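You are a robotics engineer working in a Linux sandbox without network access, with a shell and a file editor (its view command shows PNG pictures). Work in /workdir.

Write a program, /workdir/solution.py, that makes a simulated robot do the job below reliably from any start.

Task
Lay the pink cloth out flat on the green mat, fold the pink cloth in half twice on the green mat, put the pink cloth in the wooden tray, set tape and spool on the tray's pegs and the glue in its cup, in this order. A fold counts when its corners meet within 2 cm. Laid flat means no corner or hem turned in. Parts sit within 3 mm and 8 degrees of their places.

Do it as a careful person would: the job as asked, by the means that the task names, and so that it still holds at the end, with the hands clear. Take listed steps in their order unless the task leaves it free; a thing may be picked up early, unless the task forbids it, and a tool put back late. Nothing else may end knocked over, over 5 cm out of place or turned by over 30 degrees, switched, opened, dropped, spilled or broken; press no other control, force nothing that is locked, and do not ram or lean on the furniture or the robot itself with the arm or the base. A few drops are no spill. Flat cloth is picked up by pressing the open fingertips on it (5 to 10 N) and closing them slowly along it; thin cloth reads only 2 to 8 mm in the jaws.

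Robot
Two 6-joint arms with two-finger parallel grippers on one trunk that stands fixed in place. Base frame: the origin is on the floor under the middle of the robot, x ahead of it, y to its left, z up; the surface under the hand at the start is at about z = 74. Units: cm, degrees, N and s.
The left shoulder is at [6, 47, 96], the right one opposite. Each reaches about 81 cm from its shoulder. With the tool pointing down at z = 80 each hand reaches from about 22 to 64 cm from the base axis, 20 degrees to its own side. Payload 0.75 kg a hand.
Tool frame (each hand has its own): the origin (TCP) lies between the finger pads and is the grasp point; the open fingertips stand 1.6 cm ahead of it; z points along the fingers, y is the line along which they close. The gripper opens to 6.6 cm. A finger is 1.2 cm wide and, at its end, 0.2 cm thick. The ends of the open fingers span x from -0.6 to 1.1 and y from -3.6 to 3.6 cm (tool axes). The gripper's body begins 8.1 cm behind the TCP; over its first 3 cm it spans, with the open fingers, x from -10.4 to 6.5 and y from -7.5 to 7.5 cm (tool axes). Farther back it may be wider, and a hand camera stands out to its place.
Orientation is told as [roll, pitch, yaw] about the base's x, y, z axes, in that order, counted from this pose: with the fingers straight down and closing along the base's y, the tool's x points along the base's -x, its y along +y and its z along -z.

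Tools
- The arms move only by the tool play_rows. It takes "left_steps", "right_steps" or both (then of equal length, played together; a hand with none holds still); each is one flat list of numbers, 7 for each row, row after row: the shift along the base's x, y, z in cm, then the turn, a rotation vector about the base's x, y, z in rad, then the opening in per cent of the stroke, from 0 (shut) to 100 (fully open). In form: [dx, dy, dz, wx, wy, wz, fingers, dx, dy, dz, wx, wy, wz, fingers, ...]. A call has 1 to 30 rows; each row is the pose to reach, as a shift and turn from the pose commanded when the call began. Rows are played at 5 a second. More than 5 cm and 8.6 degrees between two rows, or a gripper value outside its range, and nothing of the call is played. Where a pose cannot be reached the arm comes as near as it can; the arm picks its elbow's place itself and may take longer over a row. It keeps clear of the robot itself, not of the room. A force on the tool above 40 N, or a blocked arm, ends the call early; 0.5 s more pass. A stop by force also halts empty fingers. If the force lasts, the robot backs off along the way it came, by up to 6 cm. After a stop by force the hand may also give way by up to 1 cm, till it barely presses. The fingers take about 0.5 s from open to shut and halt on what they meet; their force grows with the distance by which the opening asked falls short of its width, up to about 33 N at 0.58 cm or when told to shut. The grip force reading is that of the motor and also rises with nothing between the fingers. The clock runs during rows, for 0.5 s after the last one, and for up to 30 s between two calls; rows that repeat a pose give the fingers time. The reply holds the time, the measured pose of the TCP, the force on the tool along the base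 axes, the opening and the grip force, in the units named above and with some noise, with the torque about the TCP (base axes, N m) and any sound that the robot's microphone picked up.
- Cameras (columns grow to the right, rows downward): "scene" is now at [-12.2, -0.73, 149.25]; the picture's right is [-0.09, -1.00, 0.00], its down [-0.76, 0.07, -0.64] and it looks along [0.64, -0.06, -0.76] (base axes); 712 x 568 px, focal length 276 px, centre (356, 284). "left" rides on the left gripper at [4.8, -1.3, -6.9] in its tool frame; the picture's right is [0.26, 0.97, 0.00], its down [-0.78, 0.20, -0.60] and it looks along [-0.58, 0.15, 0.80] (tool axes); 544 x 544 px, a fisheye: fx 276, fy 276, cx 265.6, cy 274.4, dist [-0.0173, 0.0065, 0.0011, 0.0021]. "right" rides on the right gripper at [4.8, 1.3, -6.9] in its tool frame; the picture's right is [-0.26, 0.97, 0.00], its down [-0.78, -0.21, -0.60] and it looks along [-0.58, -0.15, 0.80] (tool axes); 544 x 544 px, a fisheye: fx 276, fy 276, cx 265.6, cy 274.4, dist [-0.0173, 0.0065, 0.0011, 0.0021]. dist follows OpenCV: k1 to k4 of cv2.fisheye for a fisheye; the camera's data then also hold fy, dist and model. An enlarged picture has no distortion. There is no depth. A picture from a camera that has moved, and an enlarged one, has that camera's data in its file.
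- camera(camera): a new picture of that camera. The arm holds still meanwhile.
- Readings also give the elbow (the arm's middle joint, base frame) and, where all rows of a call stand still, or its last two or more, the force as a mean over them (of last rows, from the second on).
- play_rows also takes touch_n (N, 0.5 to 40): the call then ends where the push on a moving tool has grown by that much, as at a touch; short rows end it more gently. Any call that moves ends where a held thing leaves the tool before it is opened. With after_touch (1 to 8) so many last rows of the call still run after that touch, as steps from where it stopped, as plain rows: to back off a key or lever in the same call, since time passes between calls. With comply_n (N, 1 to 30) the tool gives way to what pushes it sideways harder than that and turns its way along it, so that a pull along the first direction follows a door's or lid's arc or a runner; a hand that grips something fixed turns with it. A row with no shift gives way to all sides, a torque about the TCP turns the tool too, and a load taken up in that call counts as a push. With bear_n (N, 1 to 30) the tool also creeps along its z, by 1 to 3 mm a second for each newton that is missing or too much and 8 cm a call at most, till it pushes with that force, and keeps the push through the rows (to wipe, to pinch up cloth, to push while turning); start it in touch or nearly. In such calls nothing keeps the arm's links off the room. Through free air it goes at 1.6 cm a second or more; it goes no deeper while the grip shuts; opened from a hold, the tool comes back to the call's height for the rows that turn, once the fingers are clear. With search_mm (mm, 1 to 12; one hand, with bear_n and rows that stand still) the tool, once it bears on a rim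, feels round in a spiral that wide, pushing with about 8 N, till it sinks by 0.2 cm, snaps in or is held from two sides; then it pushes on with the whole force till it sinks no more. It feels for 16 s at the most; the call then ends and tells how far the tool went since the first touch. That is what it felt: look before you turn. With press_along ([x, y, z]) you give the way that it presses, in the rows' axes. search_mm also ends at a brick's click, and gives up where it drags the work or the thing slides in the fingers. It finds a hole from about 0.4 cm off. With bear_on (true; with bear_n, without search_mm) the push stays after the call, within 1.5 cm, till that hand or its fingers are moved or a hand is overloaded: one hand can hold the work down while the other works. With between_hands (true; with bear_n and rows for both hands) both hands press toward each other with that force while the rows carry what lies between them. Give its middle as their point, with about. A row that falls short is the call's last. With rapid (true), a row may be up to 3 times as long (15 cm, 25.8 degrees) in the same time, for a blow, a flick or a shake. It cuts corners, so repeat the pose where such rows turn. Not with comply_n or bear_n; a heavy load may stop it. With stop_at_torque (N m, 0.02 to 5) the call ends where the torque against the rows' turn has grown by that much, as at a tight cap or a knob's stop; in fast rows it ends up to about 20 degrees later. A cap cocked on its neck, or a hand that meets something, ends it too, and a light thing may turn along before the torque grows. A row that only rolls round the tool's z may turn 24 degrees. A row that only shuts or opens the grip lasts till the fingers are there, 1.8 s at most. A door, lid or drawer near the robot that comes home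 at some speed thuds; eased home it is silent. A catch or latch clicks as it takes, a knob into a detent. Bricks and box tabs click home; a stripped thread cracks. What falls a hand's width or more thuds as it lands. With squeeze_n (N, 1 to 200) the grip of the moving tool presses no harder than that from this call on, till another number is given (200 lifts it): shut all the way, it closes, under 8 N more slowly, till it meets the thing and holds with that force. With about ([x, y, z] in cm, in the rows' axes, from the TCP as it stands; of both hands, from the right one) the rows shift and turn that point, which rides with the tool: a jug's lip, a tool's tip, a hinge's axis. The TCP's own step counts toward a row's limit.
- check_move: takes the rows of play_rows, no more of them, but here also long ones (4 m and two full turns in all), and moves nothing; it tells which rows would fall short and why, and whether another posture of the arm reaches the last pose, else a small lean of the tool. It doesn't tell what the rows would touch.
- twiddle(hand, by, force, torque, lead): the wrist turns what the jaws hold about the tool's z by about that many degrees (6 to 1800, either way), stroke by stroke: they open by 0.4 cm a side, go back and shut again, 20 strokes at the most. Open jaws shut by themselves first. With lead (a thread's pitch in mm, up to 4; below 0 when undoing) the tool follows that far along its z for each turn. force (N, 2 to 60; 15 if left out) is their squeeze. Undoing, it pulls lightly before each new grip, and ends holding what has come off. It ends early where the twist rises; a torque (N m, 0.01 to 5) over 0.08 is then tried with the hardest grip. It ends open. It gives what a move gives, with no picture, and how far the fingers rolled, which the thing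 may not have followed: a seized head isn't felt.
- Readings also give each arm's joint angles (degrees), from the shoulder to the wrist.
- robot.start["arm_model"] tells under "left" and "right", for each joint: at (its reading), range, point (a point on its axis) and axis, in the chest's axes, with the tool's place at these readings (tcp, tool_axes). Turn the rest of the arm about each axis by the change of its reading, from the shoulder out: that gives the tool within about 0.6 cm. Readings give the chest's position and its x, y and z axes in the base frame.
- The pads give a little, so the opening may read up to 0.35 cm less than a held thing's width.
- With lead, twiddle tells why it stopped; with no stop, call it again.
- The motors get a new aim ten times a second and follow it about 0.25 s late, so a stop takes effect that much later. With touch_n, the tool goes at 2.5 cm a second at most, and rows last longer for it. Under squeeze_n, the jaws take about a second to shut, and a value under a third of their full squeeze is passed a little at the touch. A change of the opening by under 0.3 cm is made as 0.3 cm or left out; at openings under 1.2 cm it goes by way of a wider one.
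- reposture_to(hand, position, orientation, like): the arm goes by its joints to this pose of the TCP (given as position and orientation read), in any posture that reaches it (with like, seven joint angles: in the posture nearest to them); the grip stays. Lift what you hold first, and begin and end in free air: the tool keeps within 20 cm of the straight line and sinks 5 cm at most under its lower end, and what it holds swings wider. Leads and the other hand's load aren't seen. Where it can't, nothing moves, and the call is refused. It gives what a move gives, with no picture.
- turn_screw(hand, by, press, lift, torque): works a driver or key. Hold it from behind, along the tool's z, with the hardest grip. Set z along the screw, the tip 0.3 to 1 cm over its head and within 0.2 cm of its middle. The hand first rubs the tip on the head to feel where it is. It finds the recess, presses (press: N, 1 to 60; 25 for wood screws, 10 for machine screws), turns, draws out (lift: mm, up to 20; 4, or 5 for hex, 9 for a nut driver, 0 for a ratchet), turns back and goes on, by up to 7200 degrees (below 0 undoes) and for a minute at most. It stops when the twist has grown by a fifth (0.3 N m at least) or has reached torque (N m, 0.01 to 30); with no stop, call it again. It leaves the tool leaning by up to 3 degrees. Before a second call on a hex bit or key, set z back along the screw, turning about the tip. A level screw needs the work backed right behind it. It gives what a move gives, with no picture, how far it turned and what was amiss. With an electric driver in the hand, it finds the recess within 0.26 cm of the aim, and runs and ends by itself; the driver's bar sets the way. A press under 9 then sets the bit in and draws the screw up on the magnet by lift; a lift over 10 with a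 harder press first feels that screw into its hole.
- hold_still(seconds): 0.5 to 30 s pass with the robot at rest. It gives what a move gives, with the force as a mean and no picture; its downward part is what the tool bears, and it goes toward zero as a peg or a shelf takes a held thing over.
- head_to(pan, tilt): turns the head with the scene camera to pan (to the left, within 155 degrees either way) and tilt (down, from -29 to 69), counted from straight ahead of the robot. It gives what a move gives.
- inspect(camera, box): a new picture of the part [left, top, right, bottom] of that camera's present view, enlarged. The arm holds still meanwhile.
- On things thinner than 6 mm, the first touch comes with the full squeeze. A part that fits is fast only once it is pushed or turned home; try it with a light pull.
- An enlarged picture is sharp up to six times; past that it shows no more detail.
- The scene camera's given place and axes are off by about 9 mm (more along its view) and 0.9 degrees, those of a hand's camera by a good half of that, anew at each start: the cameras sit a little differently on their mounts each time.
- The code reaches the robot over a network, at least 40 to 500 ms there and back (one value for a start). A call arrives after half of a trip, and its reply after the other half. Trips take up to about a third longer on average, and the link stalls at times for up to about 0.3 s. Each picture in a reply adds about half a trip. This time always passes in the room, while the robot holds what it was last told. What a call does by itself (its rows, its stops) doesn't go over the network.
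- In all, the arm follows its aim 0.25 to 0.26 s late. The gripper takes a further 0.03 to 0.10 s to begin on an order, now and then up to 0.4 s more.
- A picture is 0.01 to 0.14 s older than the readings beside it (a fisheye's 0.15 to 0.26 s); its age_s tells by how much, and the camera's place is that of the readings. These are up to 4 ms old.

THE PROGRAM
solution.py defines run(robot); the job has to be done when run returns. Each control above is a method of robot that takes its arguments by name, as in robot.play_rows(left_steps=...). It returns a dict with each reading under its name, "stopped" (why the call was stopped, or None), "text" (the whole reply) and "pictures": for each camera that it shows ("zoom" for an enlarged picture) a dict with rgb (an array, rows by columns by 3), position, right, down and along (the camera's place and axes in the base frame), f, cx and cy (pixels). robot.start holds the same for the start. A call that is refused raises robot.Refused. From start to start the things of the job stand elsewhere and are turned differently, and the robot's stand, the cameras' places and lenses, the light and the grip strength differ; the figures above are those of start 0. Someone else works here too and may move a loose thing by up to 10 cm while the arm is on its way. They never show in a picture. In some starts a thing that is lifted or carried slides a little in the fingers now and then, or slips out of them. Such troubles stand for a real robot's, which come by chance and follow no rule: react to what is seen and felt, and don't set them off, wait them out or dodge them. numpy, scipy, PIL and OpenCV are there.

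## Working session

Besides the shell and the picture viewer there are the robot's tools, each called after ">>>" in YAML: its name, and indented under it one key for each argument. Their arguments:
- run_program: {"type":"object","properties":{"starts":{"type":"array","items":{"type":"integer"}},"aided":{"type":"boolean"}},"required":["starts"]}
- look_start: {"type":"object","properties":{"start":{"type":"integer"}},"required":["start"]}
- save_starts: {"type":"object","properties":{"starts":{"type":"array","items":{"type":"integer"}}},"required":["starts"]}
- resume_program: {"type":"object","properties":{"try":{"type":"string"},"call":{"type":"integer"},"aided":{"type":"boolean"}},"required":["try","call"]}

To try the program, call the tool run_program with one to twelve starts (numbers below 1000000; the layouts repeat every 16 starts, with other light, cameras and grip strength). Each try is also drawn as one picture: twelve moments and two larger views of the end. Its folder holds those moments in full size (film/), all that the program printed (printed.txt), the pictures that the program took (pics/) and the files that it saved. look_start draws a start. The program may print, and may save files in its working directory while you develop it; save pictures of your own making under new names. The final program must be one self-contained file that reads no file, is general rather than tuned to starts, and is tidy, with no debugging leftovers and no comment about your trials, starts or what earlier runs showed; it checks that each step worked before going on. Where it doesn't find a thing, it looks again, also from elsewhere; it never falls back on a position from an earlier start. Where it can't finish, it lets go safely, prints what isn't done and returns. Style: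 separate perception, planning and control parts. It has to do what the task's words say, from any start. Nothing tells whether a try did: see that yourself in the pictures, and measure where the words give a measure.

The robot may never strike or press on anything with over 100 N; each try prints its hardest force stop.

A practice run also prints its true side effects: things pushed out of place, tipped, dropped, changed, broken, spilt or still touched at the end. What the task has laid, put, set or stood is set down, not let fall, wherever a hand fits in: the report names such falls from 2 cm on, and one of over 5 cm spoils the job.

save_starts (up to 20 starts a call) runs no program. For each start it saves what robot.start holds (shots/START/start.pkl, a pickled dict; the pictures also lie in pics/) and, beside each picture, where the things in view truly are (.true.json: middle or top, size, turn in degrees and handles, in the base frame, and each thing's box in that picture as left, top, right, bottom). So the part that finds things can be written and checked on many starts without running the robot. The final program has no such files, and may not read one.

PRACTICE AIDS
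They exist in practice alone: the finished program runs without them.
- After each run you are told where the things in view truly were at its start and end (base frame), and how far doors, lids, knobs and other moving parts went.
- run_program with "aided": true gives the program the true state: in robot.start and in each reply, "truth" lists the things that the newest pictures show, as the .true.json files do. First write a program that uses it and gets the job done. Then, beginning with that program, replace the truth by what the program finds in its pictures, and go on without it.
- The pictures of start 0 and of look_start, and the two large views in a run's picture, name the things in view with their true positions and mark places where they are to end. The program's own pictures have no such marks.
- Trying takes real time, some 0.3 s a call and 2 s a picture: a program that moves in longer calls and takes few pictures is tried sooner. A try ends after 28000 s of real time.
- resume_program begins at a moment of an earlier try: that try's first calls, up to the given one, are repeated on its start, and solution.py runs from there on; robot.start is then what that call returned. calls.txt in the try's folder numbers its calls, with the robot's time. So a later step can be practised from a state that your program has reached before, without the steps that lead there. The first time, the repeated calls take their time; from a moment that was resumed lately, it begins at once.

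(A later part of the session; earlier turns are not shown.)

View /tmp/m.png

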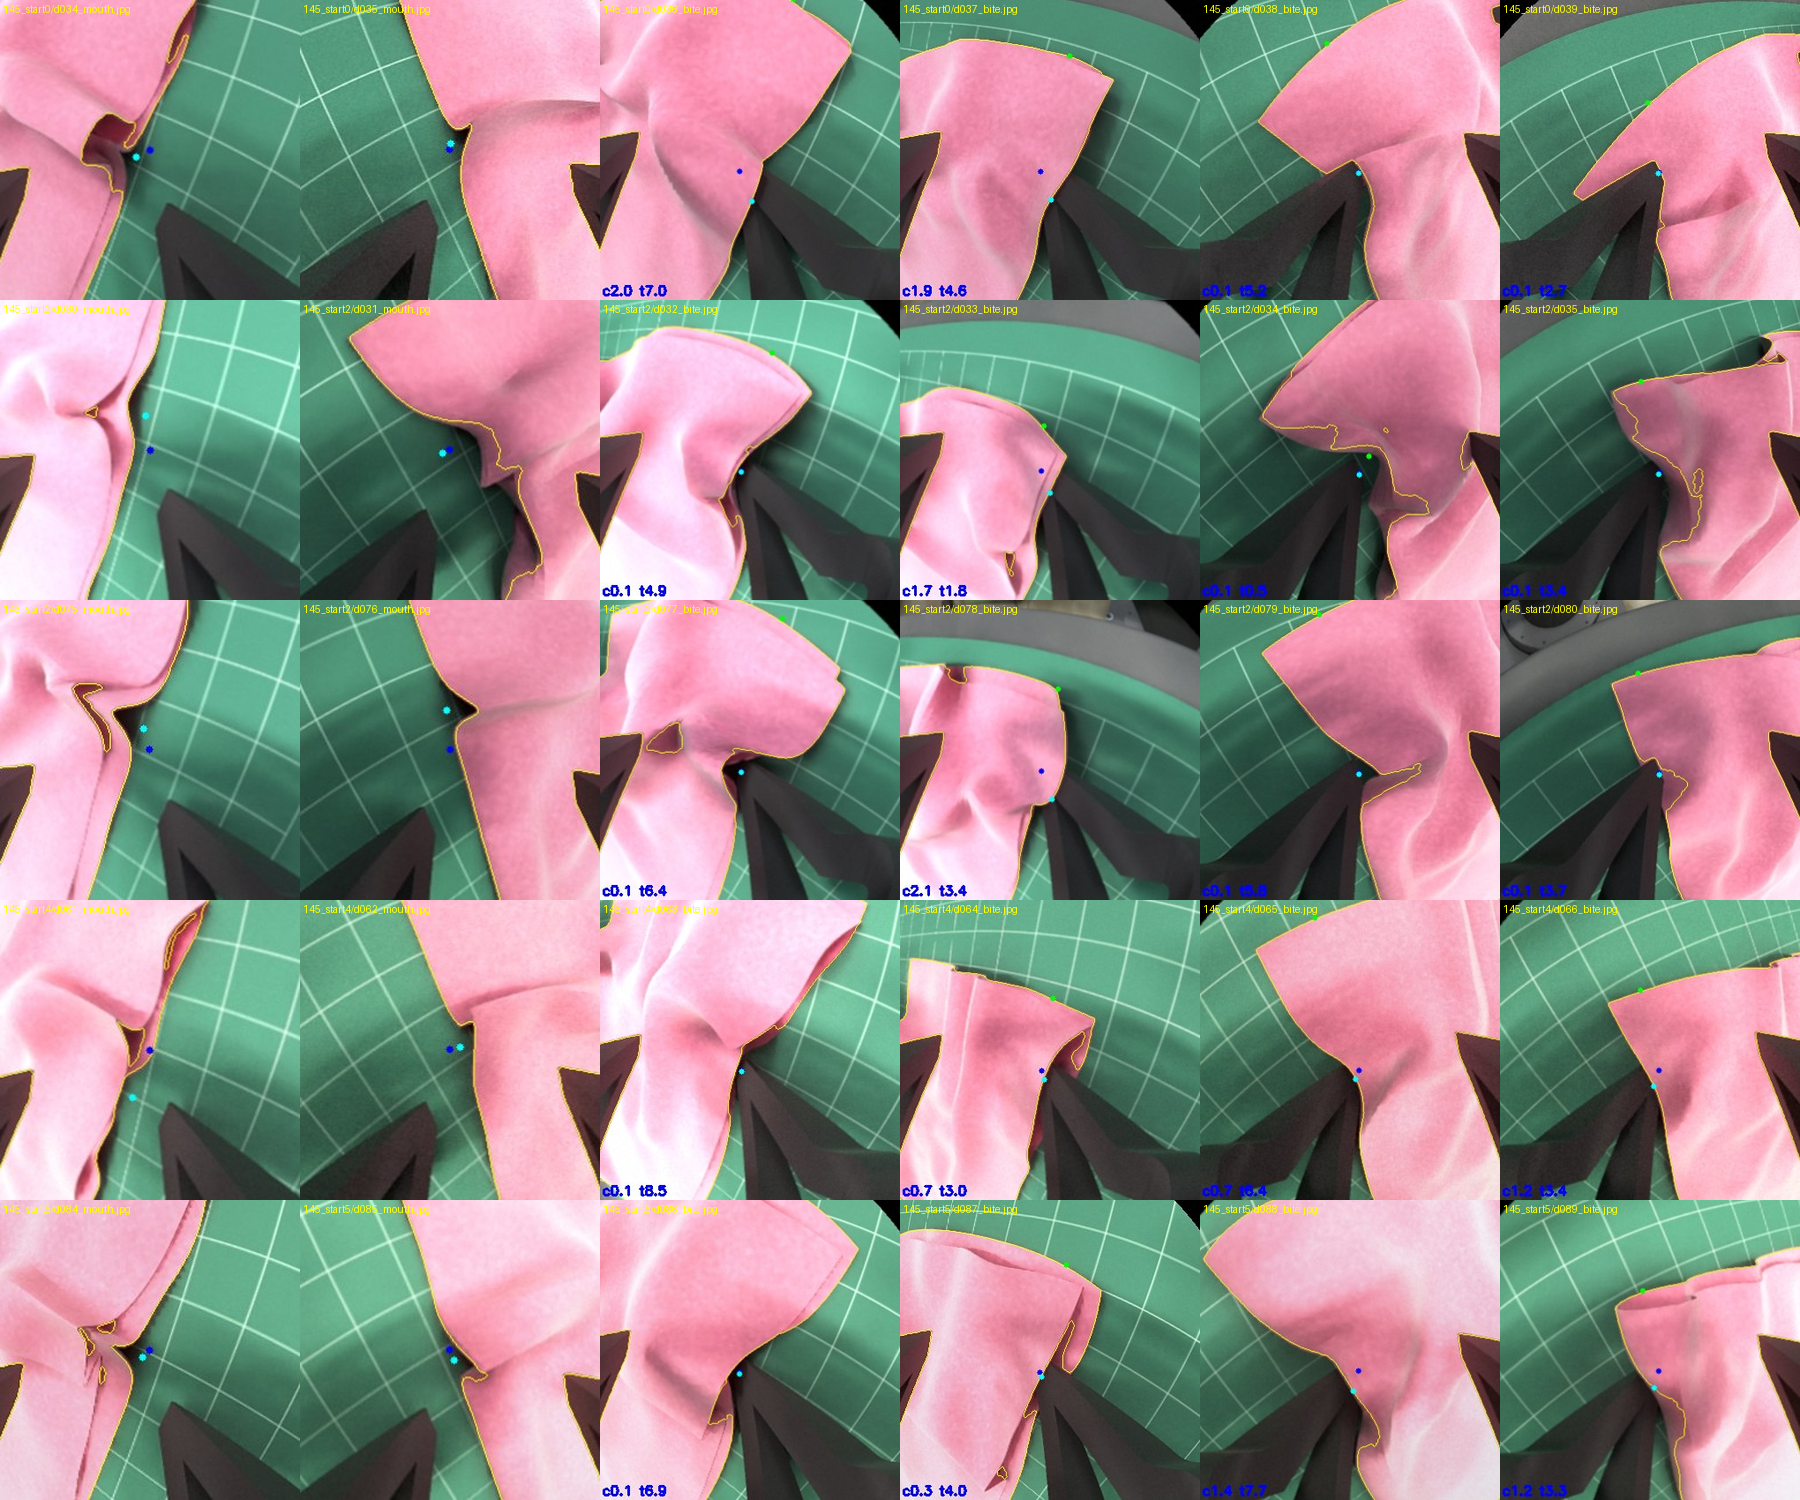

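View /tmp/m2.png

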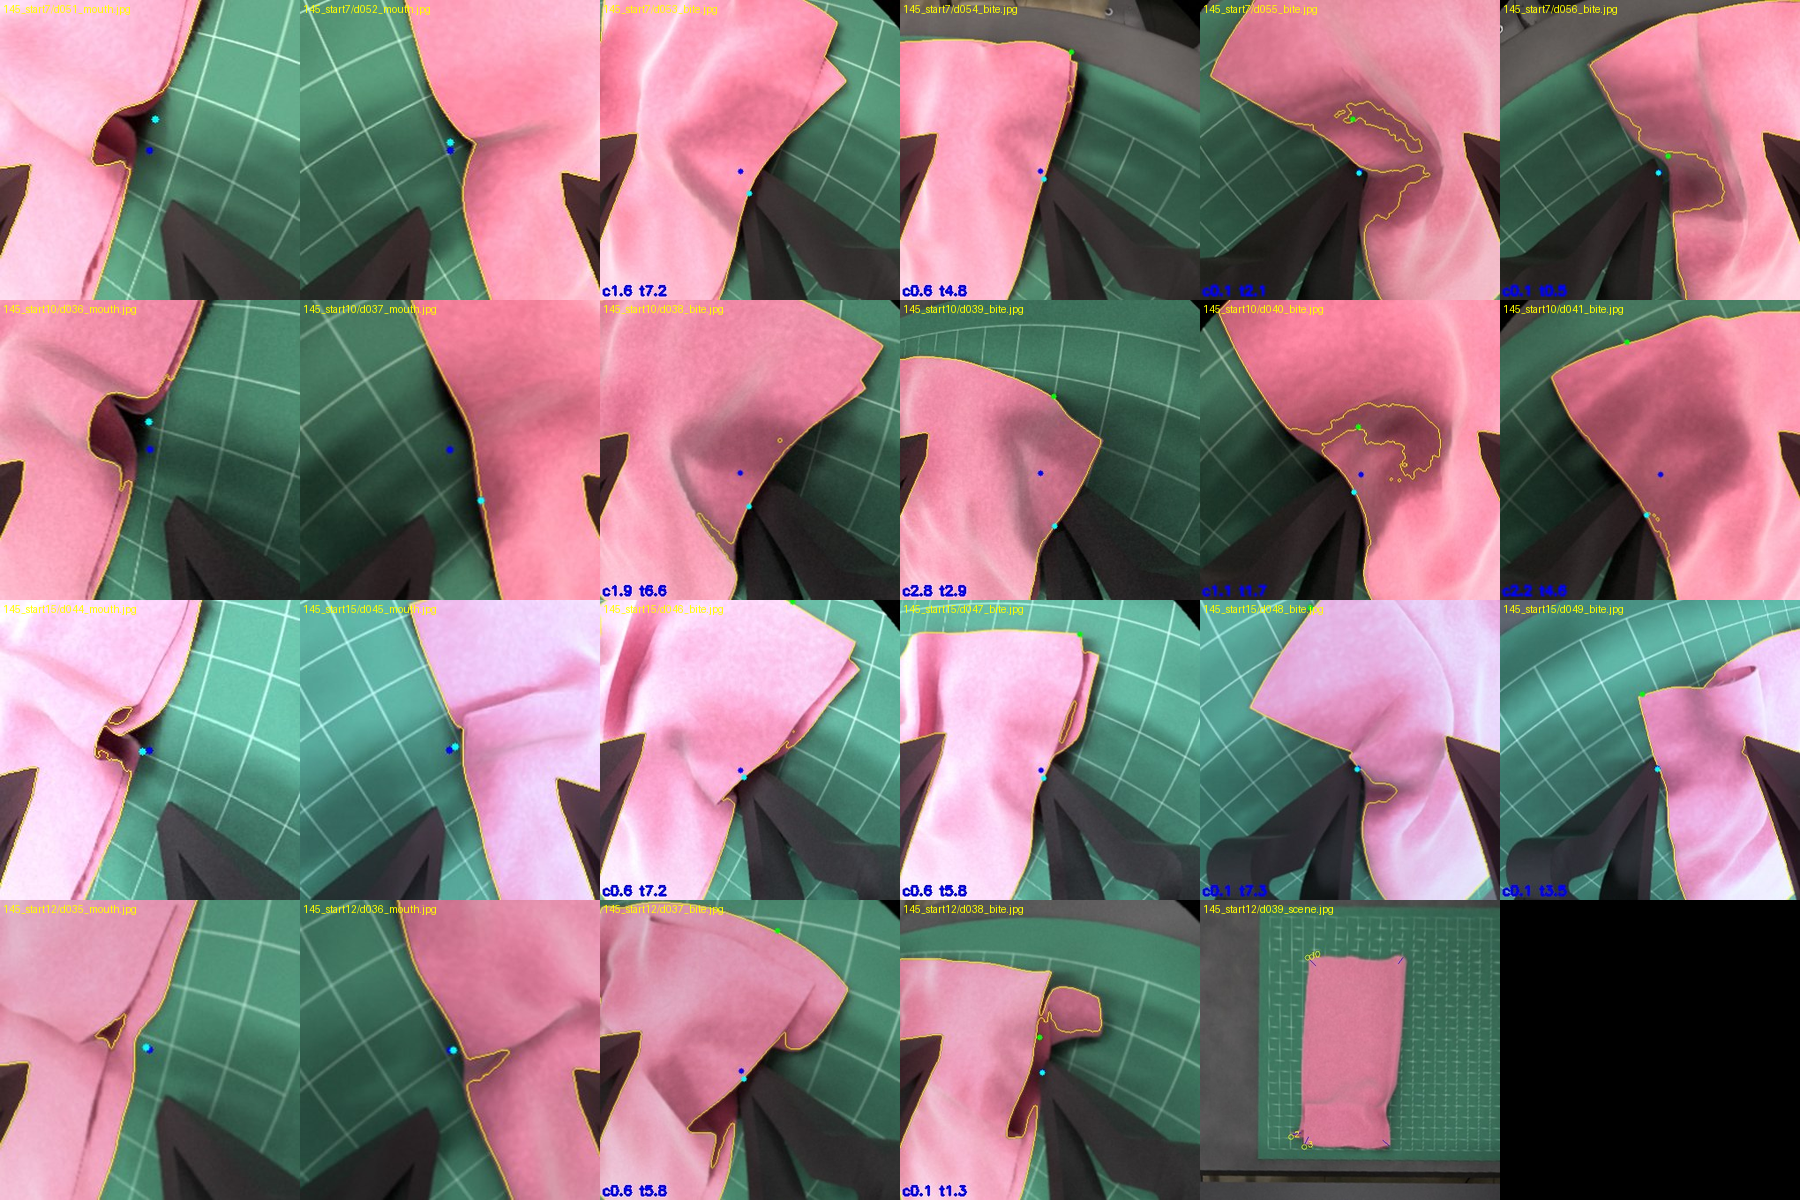

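```bash
cd /workdir; ls dev | head -100; grep -l "scoop" runs/*/log.txt | head -30; grep -h "scooped" runs/*/log.txt | head -30; grep -l "take_crease_end" runs/*/log.txt | head; ls runs | tail -40 | tr '\n' ' '
```

```text
a1.py
a2.py
a3.py
a4.py
a5.py
a6.py
arch.py
b1.py
bites.py
brief.py
build.sh
cam.py
covers.py
e1.py
e2.py
e3.py
e4.py
f1.py
grid.py
h1.py
harness.py
hooks.py
last.sh
lib0.py
load.py
m1.py
m2.py
m3.py
m4.py
m5.py
m6.py
m7.py
mock.py
mont.py
mouths.py
moved.py
p1.py
p2.py
queue
r1.py
r10.py
r11.py
r12.py
r13.py
r14.py
r2.py
r3.py
r4.py
r5.py
r6.py
r7.py
r8.py
r9.py
slides.py
src_118
src_119
src_141
src_142
t1.py
t2.py
t3.py
t4.py
t5.py
t6.py
t7.py
t8.py
t9.py
runs/027_start7/log.txt
runs/028_start7/log.txt
runs/029_start7/log.txt
runs/030_start7/log.txt
runs/031_start7/log.txt
runs/032_start7/log.txt
runs/033_start7/log.txt
runs/034_start7/log.txt
runs/040_start7/log.txt
runs/041_start7/log.txt
runs/084_start7/log.txt
runs/087_start7/log.txt
runs/088_start7/log.txt
runs/093_start7/log.txt
runs/111_start7/log.txt
runs/119_start10/log.txt
runs/119_start11/log.txt
runs/119_start13/log.txt
runs/119_start14/log.txt
runs/119_start4/log.txt
runs/119_start6/log.txt
runs/119_start8/log.txt
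runs/120_start8/log.txt
runs/121_start13/log.txt
runs/131_start13/log.txt
runs/132_start8/log.txt
runs/133_start13/log.txt
[6 234s] scooped [0.26 3.49 1.21] 0.31
[24 270s] scooped [0.42 3.39 1.26] 0.26
[42 306s] scooped [1.14 3.63 1.34] 0.34
[6 228s] scooped [0.26 2.62 1.23] 0.18
[7 229s] scooped [0.52 4.22 1.35] 0.21
[8 229s]   TC scooped L [ 1.   1.2 -0.6] R [0.3 0.4 0. ] A-B [34.15 -2.8   0.8 ] gap 34.9 at [64.15  4.79  0.5 ] [array([32.2, 43.1, 28.5]), array([31.9, -6.1,  1.3])] [0.0, 0.21]
[7 229s] scooped [0.87 3.65 0.86] 0.26
[8 229s]   TC scooped L [ 1.1  1.2 -0.5] R [0.4 0.3 0. ] A-B [33.95 -2.75  0.75] gap 34.8 at [63.95  4.49  0.5 ] [array([32.2, 43.1, 28.5]), array([46.8, -7.1,  0.8])] [0.0, 0.26]
[23 258s] scooped [0.31 3.93 1.38] 0.18
[24 258s]   TC scooped L [ 1.   1.2 -0.5] R [0.1 0.8 0.6] A-B [34.45 -1.4  -1.35] gap 35.0 at [63.95  4.89  0.6 ] [array([30.4,  3.7,  1.2]), array([30.8, -6.7,  1.3])] [0.18, 0.18]
[239 582s]   scooped 0.18
[261 622s]   scooped 0.26
[196 522s]   scooped 0.25
[219 567s]   scooped 0.18
[160 361s]   scooped 0.00
[204 447s]   scooped 0.00
[234 508s]   scooped 0.00
[310 784s]   scooped 0.22
[333 829s]   scooped 0.43
[167 361s]   scooped 0.25
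[189 396s]   scooped 0.68
[274 708s]   scooped 0.00
[144 324s]   scooped 0.00
[168 370s]   scooped 0.19
[191 409s]   scooped 0.25
[46 363s]   scooped 0.84
[46 400s]   scooped 0.29
[55 407s]   scooped 0.17
[55 379s]   scooped 0.22
[10 408s]   scooped 0.16
runs/117_start2/log.txt
runs/118_start4/log.txt
runs/118_start8/log.txt
runs/119_start10/log.txt
runs/119_start11/log.txt
runs/119_start13/log.txt
runs/119_start14/log.txt
runs/119_start4/log.txt
runs/119_start6/log.txt
runs/119_start8/log.txt
139_start13 140_start13 141_start0 141_start1 141_start12 141_start14 141_start15 141_start2 141_start3 141_start4 141_start5 141_start6 141_start7 141_start9 142_start0 142_start1 142_start10 142_start11 142_start13 142_start2 142_start4 142_start5 142_start6 142_start7 142_start8 142_start9 143_start2 144_start2 145_start0 145_start1 145_start10 145_start12 145_start14 145_start15 145_start2 145_start3 145_start4 145_start5 145_start7 145_start9 
```

```bash
cd /workdir; grep -n -A28 "def scoop" dev/src_118/*.py | head -80; grep -n -A25 "def take_crease_end" -r dev | head -60; cat dev/harness.py
```

```text
dev/src_118/70_spread.py:72:    def scoop_place(self, point, inward, roll):
dev/src_118/70_spread.py-73-        """The right hand, leaning back, with its lower fingertip just before this point of an edge."""
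dev/src_118/70_spread.py-74-        return blade_toward(self.rig.arms["right"], bearing(inward), roll).place(point - 1.3 * inward, 0.7, self.SCOOP_WIDTH)
dev/src_118/70_spread.py-75-
dev/src_118/70_spread.py:76:    def scoop(self, outline, point, inward, roll, push):
dev/src_118/70_spread.py-77-        """The right hand slides its lower finger under a crease at this point, and shuts."""
dev/src_118/70_spread.py-78-        rig, place = self.rig, self.scoop_place(point, inward, roll)
dev/src_118/70_spread.py-79-        self.hover(outline, {"right": place}, self.SCOOP_WIDTH)
dev/src_118/70_spread.py-80-        rig.go("right", place, speed=1.5, settle=2)
dev/src_118/70_spread.py-81-        rig.reach("right", place, 0.3, tries=1)
dev/src_118/70_spread.py-82-        rig.press({"right": push * inward}, 2.0)
dev/src_118/70_spread.py-83-        rig.shut("right")
dev/src_118/70_spread.py-84-
dev/src_118/70_spread.py-85-    def lift(self, sides, height):
dev/src_118/70_spread.py-86-        """Lifts hands that have just shut on the cloth; tells whether they all hold it."""
dev/src_118/70_spread.py-87-        rig = self.rig
dev/src_118/70_spread.py-88-        rig.follow({side: [rig.place(side).moved(height * UP)] for side in sides}, speed=1.5, may_stop=True)
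dev/src_118/70_spread.py-89-        return all(rig.holds(side) for side in sides)
dev/src_118/70_spread.py-90-
dev/src_118/70_spread.py-91-    def release(self, *sides, park=True, gap=1.2):
dev/src_118/70_spread.py-92-        """Opens the fingers; those of a hand that is rolled over open only by a gap, and are drawn out backward."""
dev/src_118/70_spread.py-93-        rig = self.rig
dev/src_118/70_spread.py-94-        rolled = [side for side in sides if abs(rig.aim[side].roll) > 20.0]
dev/src_118/70_spread.py-95-        for group, opening in (([side for side in sides if side not in rolled], PINCH_WIDTH),
dev/src_118/70_spread.py-96-                               ([side for side in rolled if rig.opening[side] < gap], gap)):
dev/src_118/70_spread.py-97-            if group:
dev/src_118/70_spread.py-98-                rig.fingers(group, opening)
dev/src_118/70_spread.py-99-        if rolled:
dev/src_118/70_spread.py-100-            backs = {side: -unit(rig.pose(side)[1][:2, 2]) for side in rolled}
dev/src_118/70_spread.py-101-            rig.follow({side: [rig.place(side).moved(at(d * back, z)) for d, z in ((2.0, 1.0), (4.0, 2.0), (6.0, 6.0))]
dev/src_118/70_spread.py-102-                        for side, back in backs.items()}, speed=1.2, may_stop=True)
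dev/src_118/70_spread.py-103-        if park:
dev/src_118/70_spread.py-104-            rig.park(*sides)
dev/src_119/75_fold.py:78:    def take_crease_end(self, strip):
dev/src_119/75_fold.py-79-        outline, nook = self.look(), near_nook(strip, "right")
dev/src_119/75_fold.py-80-        point = Sheet(outline, self.rig.mat).corners[2] + (TAIL + 0.2) * nook.along
dev/src_119/75_fold.py-81-        self.scoop(outline, point - outline.depth(point) * nook.inward, nook.inward, 35.0, 2.5)
dev/src_119/75_fold.py-82-        if not self.rig.holds("right"):
dev/src_119/75_fold.py-83-            raise Trouble("the crease is not in the hand")
dev/src_119/75_fold.py-84-
dev/src_119/75_fold.py-85-    def turn_over(self, sheet, right_bite):
dev/src_119/75_fold.py-86-        """Lifts the near end, which draws the cloth straight, sees where the far end then lies, and lays it on that."""
dev/src_119/75_fold.py-87-        rig, ahead = self.rig, toward(self.rig.mat.yaw)
dev/src_119/75_fold.py-88-        pair = LeaningPair(rig, ahead)
dev/src_119/75_fold.py-89-        pair.span = min(sheet.sides[1], CLOTH) - BITE - right_bite + 0.6
dev/src_119/75_fold.py-90-
dev/src_119/75_fold.py-91-        def far_end(sheet):
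dev/src_119/75_fold.py-92-            """The bar's middle and heading with the held corners on the far ones."""
dev/src_119/75_fold.py-93-            left = unit(sheet.corners[0] - sheet.corners[3])
dev/src_119/75_fold.py-94-            heading = bearing(left) - 90.0
dev/src_119/75_fold.py-95-            return sheet.middles[3] - TAIL * toward(heading) + (right_bite - BITE) / 2 * left, heading
dev/src_119/75_fold.py-96-
dev/src_119/75_fold.py-97-        goal, heading = far_end(sheet)
dev/src_119/75_fold.py-98-        raised = goal - (CLOTH - 3.0) * toward(heading)
dev/src_119/75_fold.py-99-        pair.follow(pair.places(pair.middle, 4.0, 10.0), pair.places((pair.middle + raised) / 2, 9.5, 40.0, heading),
dev/src_119/75_fold.py-100-                    pair.places(raised, 15.0, 70.0, heading), speed=1.7, settle=2)
dev/src_119/75_fold.py-101-        goal, pair.heading = far_end(Sheet(self.look(), rig.mat))
dev/src_119/75_fold.py-102-        pair.set_down(goal, ((13.0, 13.0, 100.0), (7.0, 9.5, 125.0)))
dev/src_119/75_fold.py-103-
--
dev/src_118/75_fold.py:78:    def take_crease_end(self, strip):
dev/src_118/75_fold.py-79-        outline, nook = self.look(), near_nook(strip, "right")
dev/src_118/75_fold.py-80-        point = Sheet(outline, self.rig.mat).corners[2] + (TAIL + 0.2) * nook.along
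dev/src_118/75_fold.py-81-        self.scoop(outline, point - outline.depth(point) * nook.inward, nook.inward, 35.0, 3.8)
dev/src_118/75_fold.py-82-        if not self.rig.holds("right"):
dev/src_118/75_fold.py-83-            raise Trouble("the crease is not in the hand")
dev/src_118/75_fold.py-84-
dev/src_118/75_fold.py-85-    def turn_over(self, sheet, right_bite):
dev/src_118/75_fold.py-86-        """Lifts the near end, which draws the cloth straight, sees where the far end then lies, and lays it on that."""
dev/src_118/75_fold.py-87-        rig, ahead = self.rig, toward(self.rig.mat.yaw)
dev/src_118/75_fold.py-88-        pair = LeaningPair(rig, ahead)
dev/src_118/75_fold.py-89-        pair.span = min(sheet.sides[1], CLOTH) - BITE - right_bite
dev/src_118/75_fold.py-90-
dev/src_118/75_fold.py-91-        def far_end(sheet):
dev/src_118/75_fold.py-92-            """The bar's middle and heading with the held corners on the far ones."""
dev/src_118/75_fold.py-93-            left = unit(sheet.corners[0] - sheet.corners[3])
dev/src_118/75_fold.py-94-            heading = bearing(left) - 90.0
dev/src_118/75_fold.py-95-            return sheet.middles[3] - TAIL * toward(heading) + (right_bite - BITE) / 2 * left, heading
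dev/src_118/75_fold.py-96-
dev/src_118/75_fold.py-97-        goal, heading = far_end(sheet)
dev/src_118/75_fold.py-98-        raised = goal - (CLOTH - 3.0) * toward(heading)
dev/src_118/75_fold.py-99-        pair.follow(pair.places(pair.middle, 4.0, 10.0), pair.places((pair.middle + raised) / 2, 9.5, 40.0, heading),
dev/src_118/75_fold.py-100-                    pair.places(raised, 15.0, 70.0, heading), speed=1.7, settle=2)
dev/src_118/75_fold.py-101-        goal, pair.heading = far_end(Sheet(self.look(), rig.mat))
dev/src_118/75_fold.py-102-        pair.set_down(goal, ((13.0, 13.0, 100.0), (7.0, 9.5, 125.0)))
dev/src_118/75_fold.py-103-


# ======================================================================== dev harness
import time as _time, pickle as _pickle, traceback as _tb, os as _os, glob as _glob
np.set_printoptions(precision=1, suppress=True, linewidth=250)
_log = open("log.txt", "a")
_T0 = _time.time()
_S = {"t": 0.0, "n": 0, "call": 0, "pic": 0}
_print = print
_START = _os.getcwd().split("start")[-1]
def print(*a):
    _log.write("[%d %.0fs] " % (_S["call"], _S["t"]) + " ".join("%.2f" % x if isinstance(x, float) else str(x) for x in a) + "\n"); _log.flush()
class _Robot:
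    def __init__(s, r): s._r = r; s.start = r.start; s.Refused = r.Refused
    def __getattr__(s, n):
        f = getattr(s._r, n)
        def g(**k):
            r = f(**k); _S["call"] += 1; _S["t"] = r.get("t", _S["t"])
            if r.get("stopped"): print("   STOP", r["stopped"])
            if n == "play_rows":
                x = [l for l in r["text"].split("\n") if not l.startswith(("left", "right", "chest", "head", "t:", "stop"))]
                if x: print("   TEXT", x)
            if r.get("pictures"):
                _S["truth"] = r.get("truth") or []
            return r
        return g
def _truth(name):
    x = [t for t in _S.get("truth", []) if t["name"] == name]
    return x[-1] if x else None
def _save(name, rgb):
    _S["n"] += 1; n = "d%03d_%s.jpg" % (_S["n"], name); cv2.imwrite(n, np.ascontiguousarray(rgb[..., ::-1]), [1, 88]); return n
def _wrap(owner, name, after=None, before=None):
    if not (name in owner if isinstance(owner, dict) else hasattr(owner, name)): return
    f = owner[name] if isinstance(owner, dict) else getattr(owner, name)
    def g(*a, **k):
        if before: before(*a, **k)
        r = f(*a, **k)
        if after: after(r, *a, **k)
        return r
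    if isinstance(owner, dict): owner[name] = g
    else: setattr(owner, name, g)
def _dump(rig, path="state.pkl"):
    _pickle.dump(dict(arms={s: a.__dict__ for s, a in rig.arms.items()}, mat=tuple(rig.mat), scene=rig.scene.__dict__, shift=_S.get("shift", 0), empty=getattr(rig, "empty", None), tray=rig.tray and tuple(rig.tray), standing={p.name: f for p, f in rig.standing.items()}), open(path, "wb"))
def _restore(robot, run):
    d = _pickle.load(open("/workdir/runs/%s_start%s/state.pkl" % (run, _START), "rb"))
    rig = Rig.__new__(Rig); rig.robot = robot; rig.reply = robot.hold_still(seconds=0.5); rig.arms = {}
    for s in SIDES:
        rig.arms[s] = Arm.__new__(Arm); rig.arms[s].__dict__.update(d["arms"][s])
    rig.mat = Frame(*d["mat"]); rig.scene = View.__new__(View); rig.scene.__dict__.update(d["scene"]); _S["shift"] = d["shift"]
    rig.tray = Frame(*d["tray"]) if d.get("tray") else Frame(rig.mat.to_base([7.0, -37.0]), rig.mat.yaw); rig.standing = {p: d["standing"][p.name] for p in PARTS if p.name in d.get("standing", {})}
    rig.empty = d.get("empty") or {s: 0.0 for s in SIDES}
    rig.lag = {s: np.zeros(6) for s in SIDES}; rig.opening = {s: rig.width(s) if rig.width(s) > 1.0 else 0.0 for s in SIDES}; rig.aim = {}
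    for s in SIDES:
        rig.opening[s] = min(rig.opening[s], STROKE); p, R = rig.pose(s); rig.aim[s] = Place(p, bearing(R[:, 1]) - 90.0)
    _S["rig"] = rig
    return rig
def _draw(o, view, centre, half):
    if half in (36.0, 30.0): return
    top = TopView(view, o.middle if o else centre, 27 if not o or o.area > 400 else 16, MAT_Z + .3, .12 if not o or o.area > 400 else .071)
    im = top.rgb.copy()
    if o:
        for c in o.corners():
            cv2.line(im, *[tuple(top.to_pixels(p).round().astype(int).tolist()) for p in (c.xy, c.xy + 1.5 * c.inward)], (0, 0, 255), 1)
    t = _truth("pink cloth")
    if t:
        for i, c in enumerate(t["own_corners"]):
            u = top.to_pixels(np.array(c[:2]) + _S.get("shift", 0)).round().astype(int).tolist(); cv2.circle(im, u, 4, (255, 255, 0), 1); cv2.putText(im, str(i), (u[0] + 5, u[1]), 0, .4, (255, 255, 0))
    name = _save("scene", im); _S["im"] = (top, im, name)
    print("  look", name, o and "cover %.2f" % (o.area / CLOTH ** 2), t and t["own_corners"], t and t["lies_open"])
_wrap(globals(), "find_cloth", lambda o, view, centre, half, *a, **k: _draw(o, view, centre, half))
def _mark(w, outline, places, opening, *a, **k):
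    top, im, name = _S["im"]
    for p in places.values():
        for k in (1, -1): cv2.circle(im, top.to_pixels(p.p[:2] + k * toward(p.heading + 90.0) * opening / 2).round().astype(int).tolist(), 3, (0, 255, 255), -1)
    cv2.imwrite(name, np.ascontiguousarray(im[..., ::-1]))
_wrap(ClothHands, "hover", None, _mark)
def _cal_after(r, rig):
    t = _truth("green mat"); _S["rig"] = rig
    if t: _S["shift"] = rig.mat.origin - t["top"][:2]
    print("calibrated", rig.mat, _S.get("shift"), [len(a.sightings) for a in rig.arms.values()], getattr(rig, "empty", None)); _dump(rig)
_wrap(Rig, "calibrate", _cal_after)
if _os.path.exists("/workdir/dev/hooks.py"): exec(open("/workdir/dev/hooks.py").read())
_run = run
def run(robot):
    try: _run(_Robot(robot))
    except Exception: print(_tb.format_exc()); _print("EXC", _tb.format_exc()[-200:])
    if "rig" in _S: _dump(_S["rig"])
    print("real time %.0f" % (_time.time() - _T0))
```

```bash
cd /workdir; for f in $(grep -l "exp_cross\|arch(F" runs/*/log.txt); do echo "== $f"; cut -c1-220 $f | head -14; done | head -120
```

```text
== runs/122_start13/log.txt
[1 322s] 119 arch(F, 1.3) 05:27:45
[2 322s]   look d001_scene.jpg cover 0.49 [[65.1, 3.5, 74.3], [30.6, 6.8, 75.1], [29.8, 6.5, 75.0], [64.4, 4.1, 74.3]] 0.51
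[3 322s]   look d002_scene.jpg cover 0.49 [[65.1, 3.5, 74.3], [30.6, 6.8, 75.1], [29.8, 6.5, 75.0], [64.4, 4.1, 74.3]] 0.51
[7 334s]    STOP stopped in row 20 (left hand): the held thing left the tool; the commanded pose is now the measured one
[9 336s]   HELD arched d003_arched.jpg corner-tips [-2.7  3.6 -0.5] [-2.5  3.4 -0.3] tips [35.7  2.5  0.5] [35.3 -7.4  0.4] far [64.4  3.2  0. ] [62.7  4.2  0.1] [1.31, 1.08]
[12 343s]   HELD mouth  corner-tips [-5.9  6.7 -0.1] [-5.7  0.  -0.4] tips [37.4  6.2  2.1] [ 36.6 -11.    2. ] far [64.6  2.8  0. ] [62.7  4.6  0.1] [4.22, 4.17]
[13 343s] 05:28:41
[13 343s] real time 57
== runs/123_start13/log.txt
[1 322s] 119 arch(F, 2.4, 10.0) 05:29:11
[2 322s]   look d001_scene.jpg cover 0.49 [[65.1, 3.5, 74.3], [30.6, 6.8, 75.1], [29.8, 6.5, 75.0], [64.4, 4.1, 74.3]] 0.51
[3 322s]   look d002_scene.jpg cover 0.49 [[65.1, 3.5, 74.3], [30.6, 6.8, 75.1], [29.8, 6.5, 75.0], [64.4, 4.1, 74.3]] 0.51
[8 335s]   HELD arched d003_arched.jpg corner-tips [-2.6  3.5 -0.5] [-3.1  3.2  0.1] tips [35.6  2.3  0.5] [35.2 -7.2  0.3] far [64.7  3.3  0. ] [63.6  4.1  0.1] [2.37, 2.26]
[11 342s]   HELD mouth  corner-tips [-5.   0.3 -1.9] [-5.7  0.1 -2. ] tips [37.3  6.2  2. ] [ 36.6 -10.9   2. ] far [64.7  3.3  0. ] [63.6  4.1  0.1] [4.15, 4.22]
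[12 342s] 05:29:47
[12 342s] real time 37
== runs/124_start13/log.txt
[1 322s] 119 arch(F, 0.0) 05:30:13
[2 322s]   look d001_scene.jpg cover 0.49 [[65.1, 3.5, 74.3], [30.6, 6.8, 75.1], [29.8, 6.5, 75.0], [64.4, 4.1, 74.3]] 0.51
[3 322s]   look d002_scene.jpg cover 0.49 [[65.1, 3.5, 74.3], [30.6, 6.8, 75.1], [29.8, 6.5, 75.0], [64.4, 4.1, 74.3]] 0.51
[7 334s]    STOP stopped in row 18 (right hand): the held thing left the tool; the commanded pose is now the measured one
[9 340s]   HELD arched d003_arched.jpg corner-tips [-2.6  3.5 -0.2] [-2.6  3.3 -0.1] tips [35.5  2.4  0.5] [35.2 -7.3  0.4] far [63.6  2.8  0. ] [61.9  3.7  0. ] [1.2, 0.42]
[10 343s]    STOP stopped in row 10 (left hand): the held thing left the tool; the commanded pose is now the measured one
[10 343s] Traceback (most recent call last):
  File "solution.py", line 2226, in run
    try: _run(_Robot(robot))
         ~~~~^^^^^^^^^^^^^^^
  File "solution.py", line 2103, in run
    exec(cmd, globals(), dict(rig=rig, F=Folder(rig, 3.0), S=Stower(rig)))
    ~~~~^^^^^^^^^^^^^^^^^^^^^^^^^^^^^^^^^^^^^^^^^^^^^^^^^^^^^^^^^^^^^^^^^^
  File "<string>", line 1, in <module>
== runs/125_start13/log.txt
[1 322s] 119 arch(F, 1.3, 6.0, 2.4, 8.0) 05:31:35
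[2 322s]   look d001_scene.jpg cover 0.49 [[65.1, 3.5, 74.3], [30.6, 6.8, 75.1], [29.8, 6.5, 75.0], [64.4, 4.1, 74.3]] 0.51
[3 322s]   look d002_scene.jpg cover 0.49 [[65.1, 3.5, 74.3], [30.6, 6.8, 75.1], [29.8, 6.5, 75.0], [64.4, 4.1, 74.3]] 0.51
[8 334s]   HELD arched d003_arched.jpg corner-tips [-4.2  3.8  1. ] [-5.   3.5  0.8] tips [38.1  2.4  0.4] [37.8 -7.7  0.3] far [64.1  3.7  0. ] [62.9  4.4  0.1] [1.18, 1.22]
[11 341s]   HELD mouth  corner-tips [-7.8  6.1 -0.2] [-1.3  7.9 -2.1] tips [39.7  5.9  2.1] [ 39.1 -11.1   1.9] far [64.5  3.4  0. ] [63.1  5.   0.1] [4.15, 4.2]
[12 341s] 05:32:15
[12 341s] real time 41
== runs/126_start13/log.txt
[1 322s] 119 arch(F, 2.4, 6.0, 1.0) 05:33:54
[2 322s]   look d001_scene.jpg cover 0.49 [[65.1, 3.5, 74.3], [30.6, 6.8, 75.1], [29.8, 6.5, 75.0], [64.4, 4.1, 74.3]] 0.51
[3 322s]   look d002_scene.jpg cover 0.49 [[65.1, 3.5, 74.3], [30.6, 6.8, 75.1], [29.8, 6.5, 75.0], [64.4, 4.1, 74.3]] 0.51
[8 337s]   HELD arched d003_arched.jpg corner-tips [-2.6  2.2 -0.5] [-3.   2.5 -0.4] tips [35.8  3.9  0.5] [35.  -8.8  0.3] far [64.6  3.1  0. ] [63.4  3.9  0.1] [2.5, 2.38]
[11 344s]   HELD mouth  corner-tips [-4.9  0.3 -1.6] [-5.5  0.5 -1.6] tips [37.3  6.3  2. ] [ 36.5 -11.    2. ] far [64.6  3.1  0. ] [63.2  3.9  0.1] [4.2, 4.19]
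[12 344s] 05:34:39
[12 344s] real time 46
== runs/127_start13/log.txt
[1 322s] 119 arch(F, 1.4, 6.0, 1.0) 05:35:06
[2 322s]   look d001_scene.jpg cover 0.49 [[65.1, 3.5, 74.3], [30.6, 6.8, 75.1], [29.8, 6.5, 75.0], [64.4, 4.1, 74.3]] 0.51
[3 322s]   look d002_scene.jpg cover 0.49 [[65.1, 3.5, 74.3], [30.6, 6.8, 75.1], [29.8, 6.5, 75.0], [64.4, 4.1, 74.3]] 0.51
[8 335s]   HELD arched d003_arched.jpg corner-tips [-2.   2.  -0.5] [-2.4  2.4 -0.4] tips [35.7  4.   0.5] [34.9 -8.8  0.3] far [64.8  2.9  0. ] [63.4  3.8  0.1] [1.44, 1.29]
[12 343s]   HELD mouth  corner-tips [-4.7  0.3 -1.9] [-5.5  0.4 -2. ] tips [37.2  6.2  2. ] [ 36.3 -11.1   2. ] far [64.8  2.9  0. ] [63.4  3.8  0.1] [4.24, 4.19]
[13 343s] 05:35:47
[13 343s] real time 41
== runs/128_start13/log.txt
[1 322s] 119 arch(F, 1.4, 6.0, 2.0, 7.5) 05:36:12
[2 322s]   look d001_scene.jpg cover 0.49 [[65.1, 3.5, 74.3], [30.6, 6.8, 75.1], [29.8, 6.5, 75.0], [64.4, 4.1, 74.3]] 0.51
[3 322s]   look d002_scene.jpg cover 0.49 [[65.1, 3.5, 74.3], [30.6, 6.8, 75.1], [29.8, 6.5, 75.0], [64.4, 4.1, 74.3]] 0.51
[8 335s]   HELD arched d003_arched.jpg corner-tips [-4.   3.3  0.4] [-4.7  3.1  0.4] tips [37.6  2.9  0.5] [37.  -7.9  0.3] far [64.   3.2  0. ] [63.   3.9  0.1] [1.36, 1.27]
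[12 348s]   HELD mouth  corner-tips [-7.1  0.6 -1.6] [-7.6  0.3 -1.6] tips [39.2  6.   2.1] [ 38.2 -11.1   2. ] far [64.1  3.2  0. ] [63.1  3.9  0.1] [4.16, 4.24]
[13 348s] 05:37:00
[13 348s] real time 49
== runs/135_start13/log.txt
[1 397s] 119 exp_cross(S, gap=5.0, y0=-5.5, out=((-5.5,4.0),(-5.5,13.0))) 06:03:59
[2 397s]   look d001_scene.jpg cover 0.24 [[42.3, 0.9, 74.3], [41.5, -0.5, 74.6], [41.6, 0.6, 74.5], [41.4, 0.1, 74.4]] 0.26
[3 397s]   SNAP start d002_start.jpg gap 1.6 [[0.8, 0.6, -0.2], [-0.0, -0.8, 0.1], [0.1, 0.2, 0.0], [-0.1, -0.2, -0.0]] 0.00 [ 32.75 -43.58 102.38]
[3 397s] Place(p=array([ 46.83, -16.47,  74.2 ]), heading=-13.707598035076586, tilt=0.0, roll=0.0)
[8 411s]   take [('right', 'P', array([ 46.83, -16.47]), -14, 0, 0.0)] -> True [0.0, 1.0]
[9 411s]   SNAP taken d003_taken.jpg gap 2.6 [[0.8, 0.6, -0.1], [-0.4, -1.7, 0.1], [0.1, 0.2, 0.1], [-0.1, -0.2, -0.1]] 1.00 [ 47.2  -16.77  76.41]
[11 413s]   SNAP up d004_up.jpg gap 2.7 [[0.1, 1.0, -0.1], [0.2, -1.7, 0.1], [-0.1, 0.2, 0.1], [-0.2, -0.2, -0.1]] 0.99 [ 52.56 -16.44  81.39]
[13 417s]   SNAP over d005_over.jpg gap 3.3 [[0.4, 0.2, 1.8], [0.0, -1.2, -1.2], [0.0, -0.1, 0.1], [0.0, 0.1, -0.1]] 0.99 [ 52.49 -41.82  79.23]
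[14 419s]      TIGHT -0.8 [array([ 52.76, -47.1 ,  75.8 ])]
[15 419s]   SNAP low d006_low.jpg gap 4.1 [[0.4, 2.1, -0.2], [0.0, -2.1, 0.2], [0.0, 0.0, 0.0], [-0.1, -0.1, -0.0]] 0.99 [ 52.72 -47.04  76.02]
[17 420s]   SNAP open d007_open.jpg gap 4.0 [[0.4, 2.1, -0.2], [0.0, -2.0, 0.1], [0.0, 0.0, 0.1], [-0.1, -0.1, -0.1]] 4.99 [ 52.66 -47.04  75.91]
[21 428s]   SNAP done d008_done.jpg gap 4.0 [[0.4, 2.1, -0.2], [0.0, -2.0, 0.1], [0.0, 0.0, 0.1], [-0.1, -0.1, -0.1]] 6.19 [ 32.7  -43.18 102.62]
[21 428s] 06:05:02
[21 428s] real time 63
```

```bash
cd /workdir; cat src/55_part_plan.py; sed -n 14,52p dev/hooks.py | cut -c1-420
```

```text
# ======================================================================== planning: parts

class Room:
    """What stands about the mat, for telling how clear of it one arm's hand and its load stay."""
    DECK = (19.3, 83.6)          # the robot's own deck ends at this x, and is this high

    def __init__(self, arm, tray, standing, other_hand):
        self.arm, self.tray = arm, tray
        self.posts = [(foot, part.radius, foot[2] + part.height) for part, foot in standing.items()]
        self.posts += [(tray.to_base(part.seat), radius, TRAY_Z + part.lip) for part, radius in zip(PARTS, (1.2, 0.5, 2.3))]
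        self.posts += [(arm.shoulder, 9.0, arm.shoulder[2]), (other_hand, 8.0, math.inf)]

    def clearance(self, points):
        z = points[:, 2]
        gaps = [np.maximum(np.linalg.norm(points[:, :2] - xy[:2], axis=1) - radius, z - top) for xy, radius, top in self.posts]
        gaps.append(np.maximum(np.abs(self.tray.to_local(points)).max(1) - TRAY_HALF, z - TRAY_RIM_Z))
        gaps.append(np.maximum(points[:, 0] - self.DECK[0], z - self.DECK[1]))
        return float(np.min(gaps))

    def hand_clearance(self, place, opening):
        fingers = [(x * (0.65 + 0.28 * h), side * (opening / 2 + thick * min(0.25 + 0.38 * h, 2.6)), -h)
                   for h in (0.0, 1.2, 2.5, 4.0, 6.0, 8.0) for x in (-1, 0, 1) for side in (-1, 1) for thick in (0, 1)]
        body = [(x, y * half, -9.7) for x, half in ((-10.7, 3.0), (-7.0, 4.0), (-3.0, 7.5), (0.0, 7.5), (3.0, 7.5))
                for y in (-1.0, -0.5, 0.0, 0.5, 1.0)]
        camera = [(x, y, -7.5) for x in (4.0, 6.2) for y in (-3.0, 0.0, 3.0)]
        return self.clearance(place.p + np.array(fingers + body + camera) @ self.arm.rotation(place).T)

    def grasp(self, part, foot):
        """The grasp from above that stays clearest, is little tilted and needs little turning afterwards."""
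        def merit(place):
            clearance = min(self.hand_clearance(place.moved(rise * UP), grasp_opening(part)) for rise in (0.0, 2.0, 4.0))
            return min(clearance, 1.3) - abs(place.tilt) / 60.0 - abs(place.heading - self.tray.yaw) / 200.0

        places = [Place(foot + part.grip * UP, heading, tilt) for heading in range(-105, 106, 15) for tilt in (0, -10, -20)]
        return max(places, key=merit)

    def route(self, part, start, end):
        """Places that take a held part round whatever stands between, staying low for as long as they can."""
        def clearance(path):
            ring = np.array([at(part.radius * toward(a), z - part.grip) for a in range(0, 360, 30) for z in (0.0, part.height)])
            places = [Place(*(np.add(m, u * np.subtract(n, m)) for m, n in zip(a, b)))
                      for a, b in zip([start] + path, path) for u in np.linspace(0.1, 1.0, 10)]
            return min(min(self.clearance(place.p + ring), self.hand_clearance(place, 2 * part.radius)) for place in places)

        way, options = unit((end.p - start.p)[:2]), []
        for level, aside, back in itertools.product((0.0, 1.5, 7.0), (0.0, 4.0, -4.0, 8.0, -8.0), (5.5, 11.0)):
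            via = end._replace(p=at(end.p[:2] - back * way + aside * way[::-1] * [-1, 1], end.p[2] + level))
            for rise in (start.p[2] + 1.3, via.p[2]):
                path = [start.at_height(rise), via._replace(heading=(start.heading + end.heading) / 2), end.moved(level * UP), end]
                options.append((clearance(path[:3]), path))
                if options[-1][0] > 0.8:
                    return path
        return max(options, key=lambda option: option[0])[1]


def grasp_opening(part):
    return min(2 * part.radius + 1.7, STROKE)
    if _S["t"] > globals().get("_LIMIT", 1e9) and _n in ("find_diagonal", "lay_from_end"): raise SystemError("time")
    print("STAGE", _n, [w.rig.width(s) for s in SIDES])
for _c, _ns in ((Spreader, "find_diagonal trail find_end lay_from_end"), (Folder, "fold_once turn_strip take_crease_end turn_over"), (Stower, "take_packet draw_in fetch"), (Setter, "run")):
    for _n in _ns.split(): _wrap(_c, _n, None, lambda w, *a, _n=_n: _stage(w, _n=_n))
_wrap(globals(), "open_ends", lambda r, o, *a: print("   hems", [(round(wrap(bearing(h.second.xy - h.first.xy) - 90.0)), round(float(h.doubt), 1)) for h in find_hems(o)[:4]]))
def _shape(s): return "cover %.3f sides %s diag %s dents %s cham %s ext %.1f mid %s" % (s.cover, s.sides, s.diagonals, s.dents, s.chamfers, s.extent, s.corners.mean(0))
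def _flat_after(r, w, s):
    c = _tc(); x = ""
    if c is not None:
        i = [int(np.argmin(np.linalg.norm(c[:, :2] - p, axis=1))) for p in s.corners]; c = c[i]; _S["order"] = i
        x = "TRUE open %s sides %s z %s err %s" % (_truth("pink cloth")["lies_open"], np.linalg.norm(c - np.roll(c, -1, 0), axis=1).round(1), c[:, 2].round(1), (s.corners - c[:, :2]).round(1).tolist())
    if s.cover > 0.6: print("  flat?", r, "flaw %.2f" % s.flaw_as_open(), _shape(s), x)
_wrap(Spreader, "is_flat", _flat_after)
def _fold_after(r, s, folds):
    c = _tc(); x = ""
    if c is not None:
        c = c[_S.get("order", [0, 1, 2, 3])]; d = np.linalg.norm(c[:, None] - c, axis=2)
        x = "TRUE gap %.1f" % (np.sort(d, 1)[:, 1].max() if folds == 1 else d.max()) + " far-near L %s R %s" % ((c[0] - c[1]).round(1), (c[3] - c[2]).round(1)) + (" L-R %s" % ((c[0] + c[1] - c[2] - c[3]) / 2).round(1) if folds == 2 else "")
    print("  folded?", folds, "flaw %.2f rough %.2f" % (r, s.outline.roughness(s.corners + 2.5 * np.array([unit(s.corners.mean(0) - c) for c in s.corners]), 0.1)), _shape(s), x)
_wrap(Sheet, "flaw_as_folded", _fold_after)
def _zoom(w, *a):
    if not globals().get("_ZOOM"): return
    o = find_cloth(w.rig.table_view(np.array([47.0, -12.0]), (25.0, 45.0)), np.array([47.0, -12.0]), 36.0)
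    if o: _save("zoom", w.rig.table_view(o.middle, np.ptp(o.points, axis=0) / 2 + 2.0, 1.0).rgb)
for _c, _n in ((Folder, "turn_over"),): _wrap(_c, _n, lambda r, w, *a: _zoom(w))
def _stowed(r, w, *a):
    c = _tc(); print("STOWED", r, c is not None and "gap %.1f" % np.linalg.norm(c[:, None] - c, axis=2).max(), c is not None and (c[_S.get("order", [0, 1, 2, 3])] - c.mean(0)).round(1).tolist())
    if r: _save("stowed", w.rig.table_view(w.rig.tray.origin, 15.0, 1.0).rgb)
_wrap(Stower, "is_stowed", _stowed)
_PN = {'tape': 'narrow green tape roll', 'spool': 'copper wire spool', 'glue': 'small white glue bottle'}
def _show_part(view, part, foot, axis, text):
    t = _truth(_PN[part.name]); im = view.rgb.copy(); lean = Rotation.align_vectors([axis], [UP])[0].as_matrix()
    for u in view.pixels(foot + rings_seen(part, part.rims, (view.p - foot) @ lean, 24)[0] @ lean.T): cv2.circle(im, u.round().astype(int).tolist(), 1, (255, 0, 255), -1)
    if _S.get("tray"):
        for u in view.pixels(np.array([at(_S["tray"].to_base(p), TRAY_Z) for p in [(TRAY_NEAR, y) for y in range(-12, 13)] + [(x, y) for x in range(-21, -12) for y in (-12.5, 12.5)]])): cv2.circle(im, u.round().astype(int).tolist(), 1, (0, 255, 255), -1)
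    print("   fit", part.name, _save(part.name, im), text, "axis", np.degrees(axis[:2]), "local", _S.get("tray") and _S["tray"].to_local(foot) - part.seat, "z %.2f" % foot[2], "truth", t and (t["centre"], t["tilt"]))
_wrap(globals(), "fit_part", lambda r, view, part, foot, axes, spread: view.lens is not None and spread is not UPRIGHT and _show_part(view, part, r[0], r[1], "moved %s share %.2f" % (r[0] - foot, r[2])))
_wrap(globals(), "refit_part", lambda r, view, part, e: _show_part(view, part, e if r is None else r, UP, "refit %s" % (None if r is None else r - e)))
def _tray_after(r, view, tray):
```

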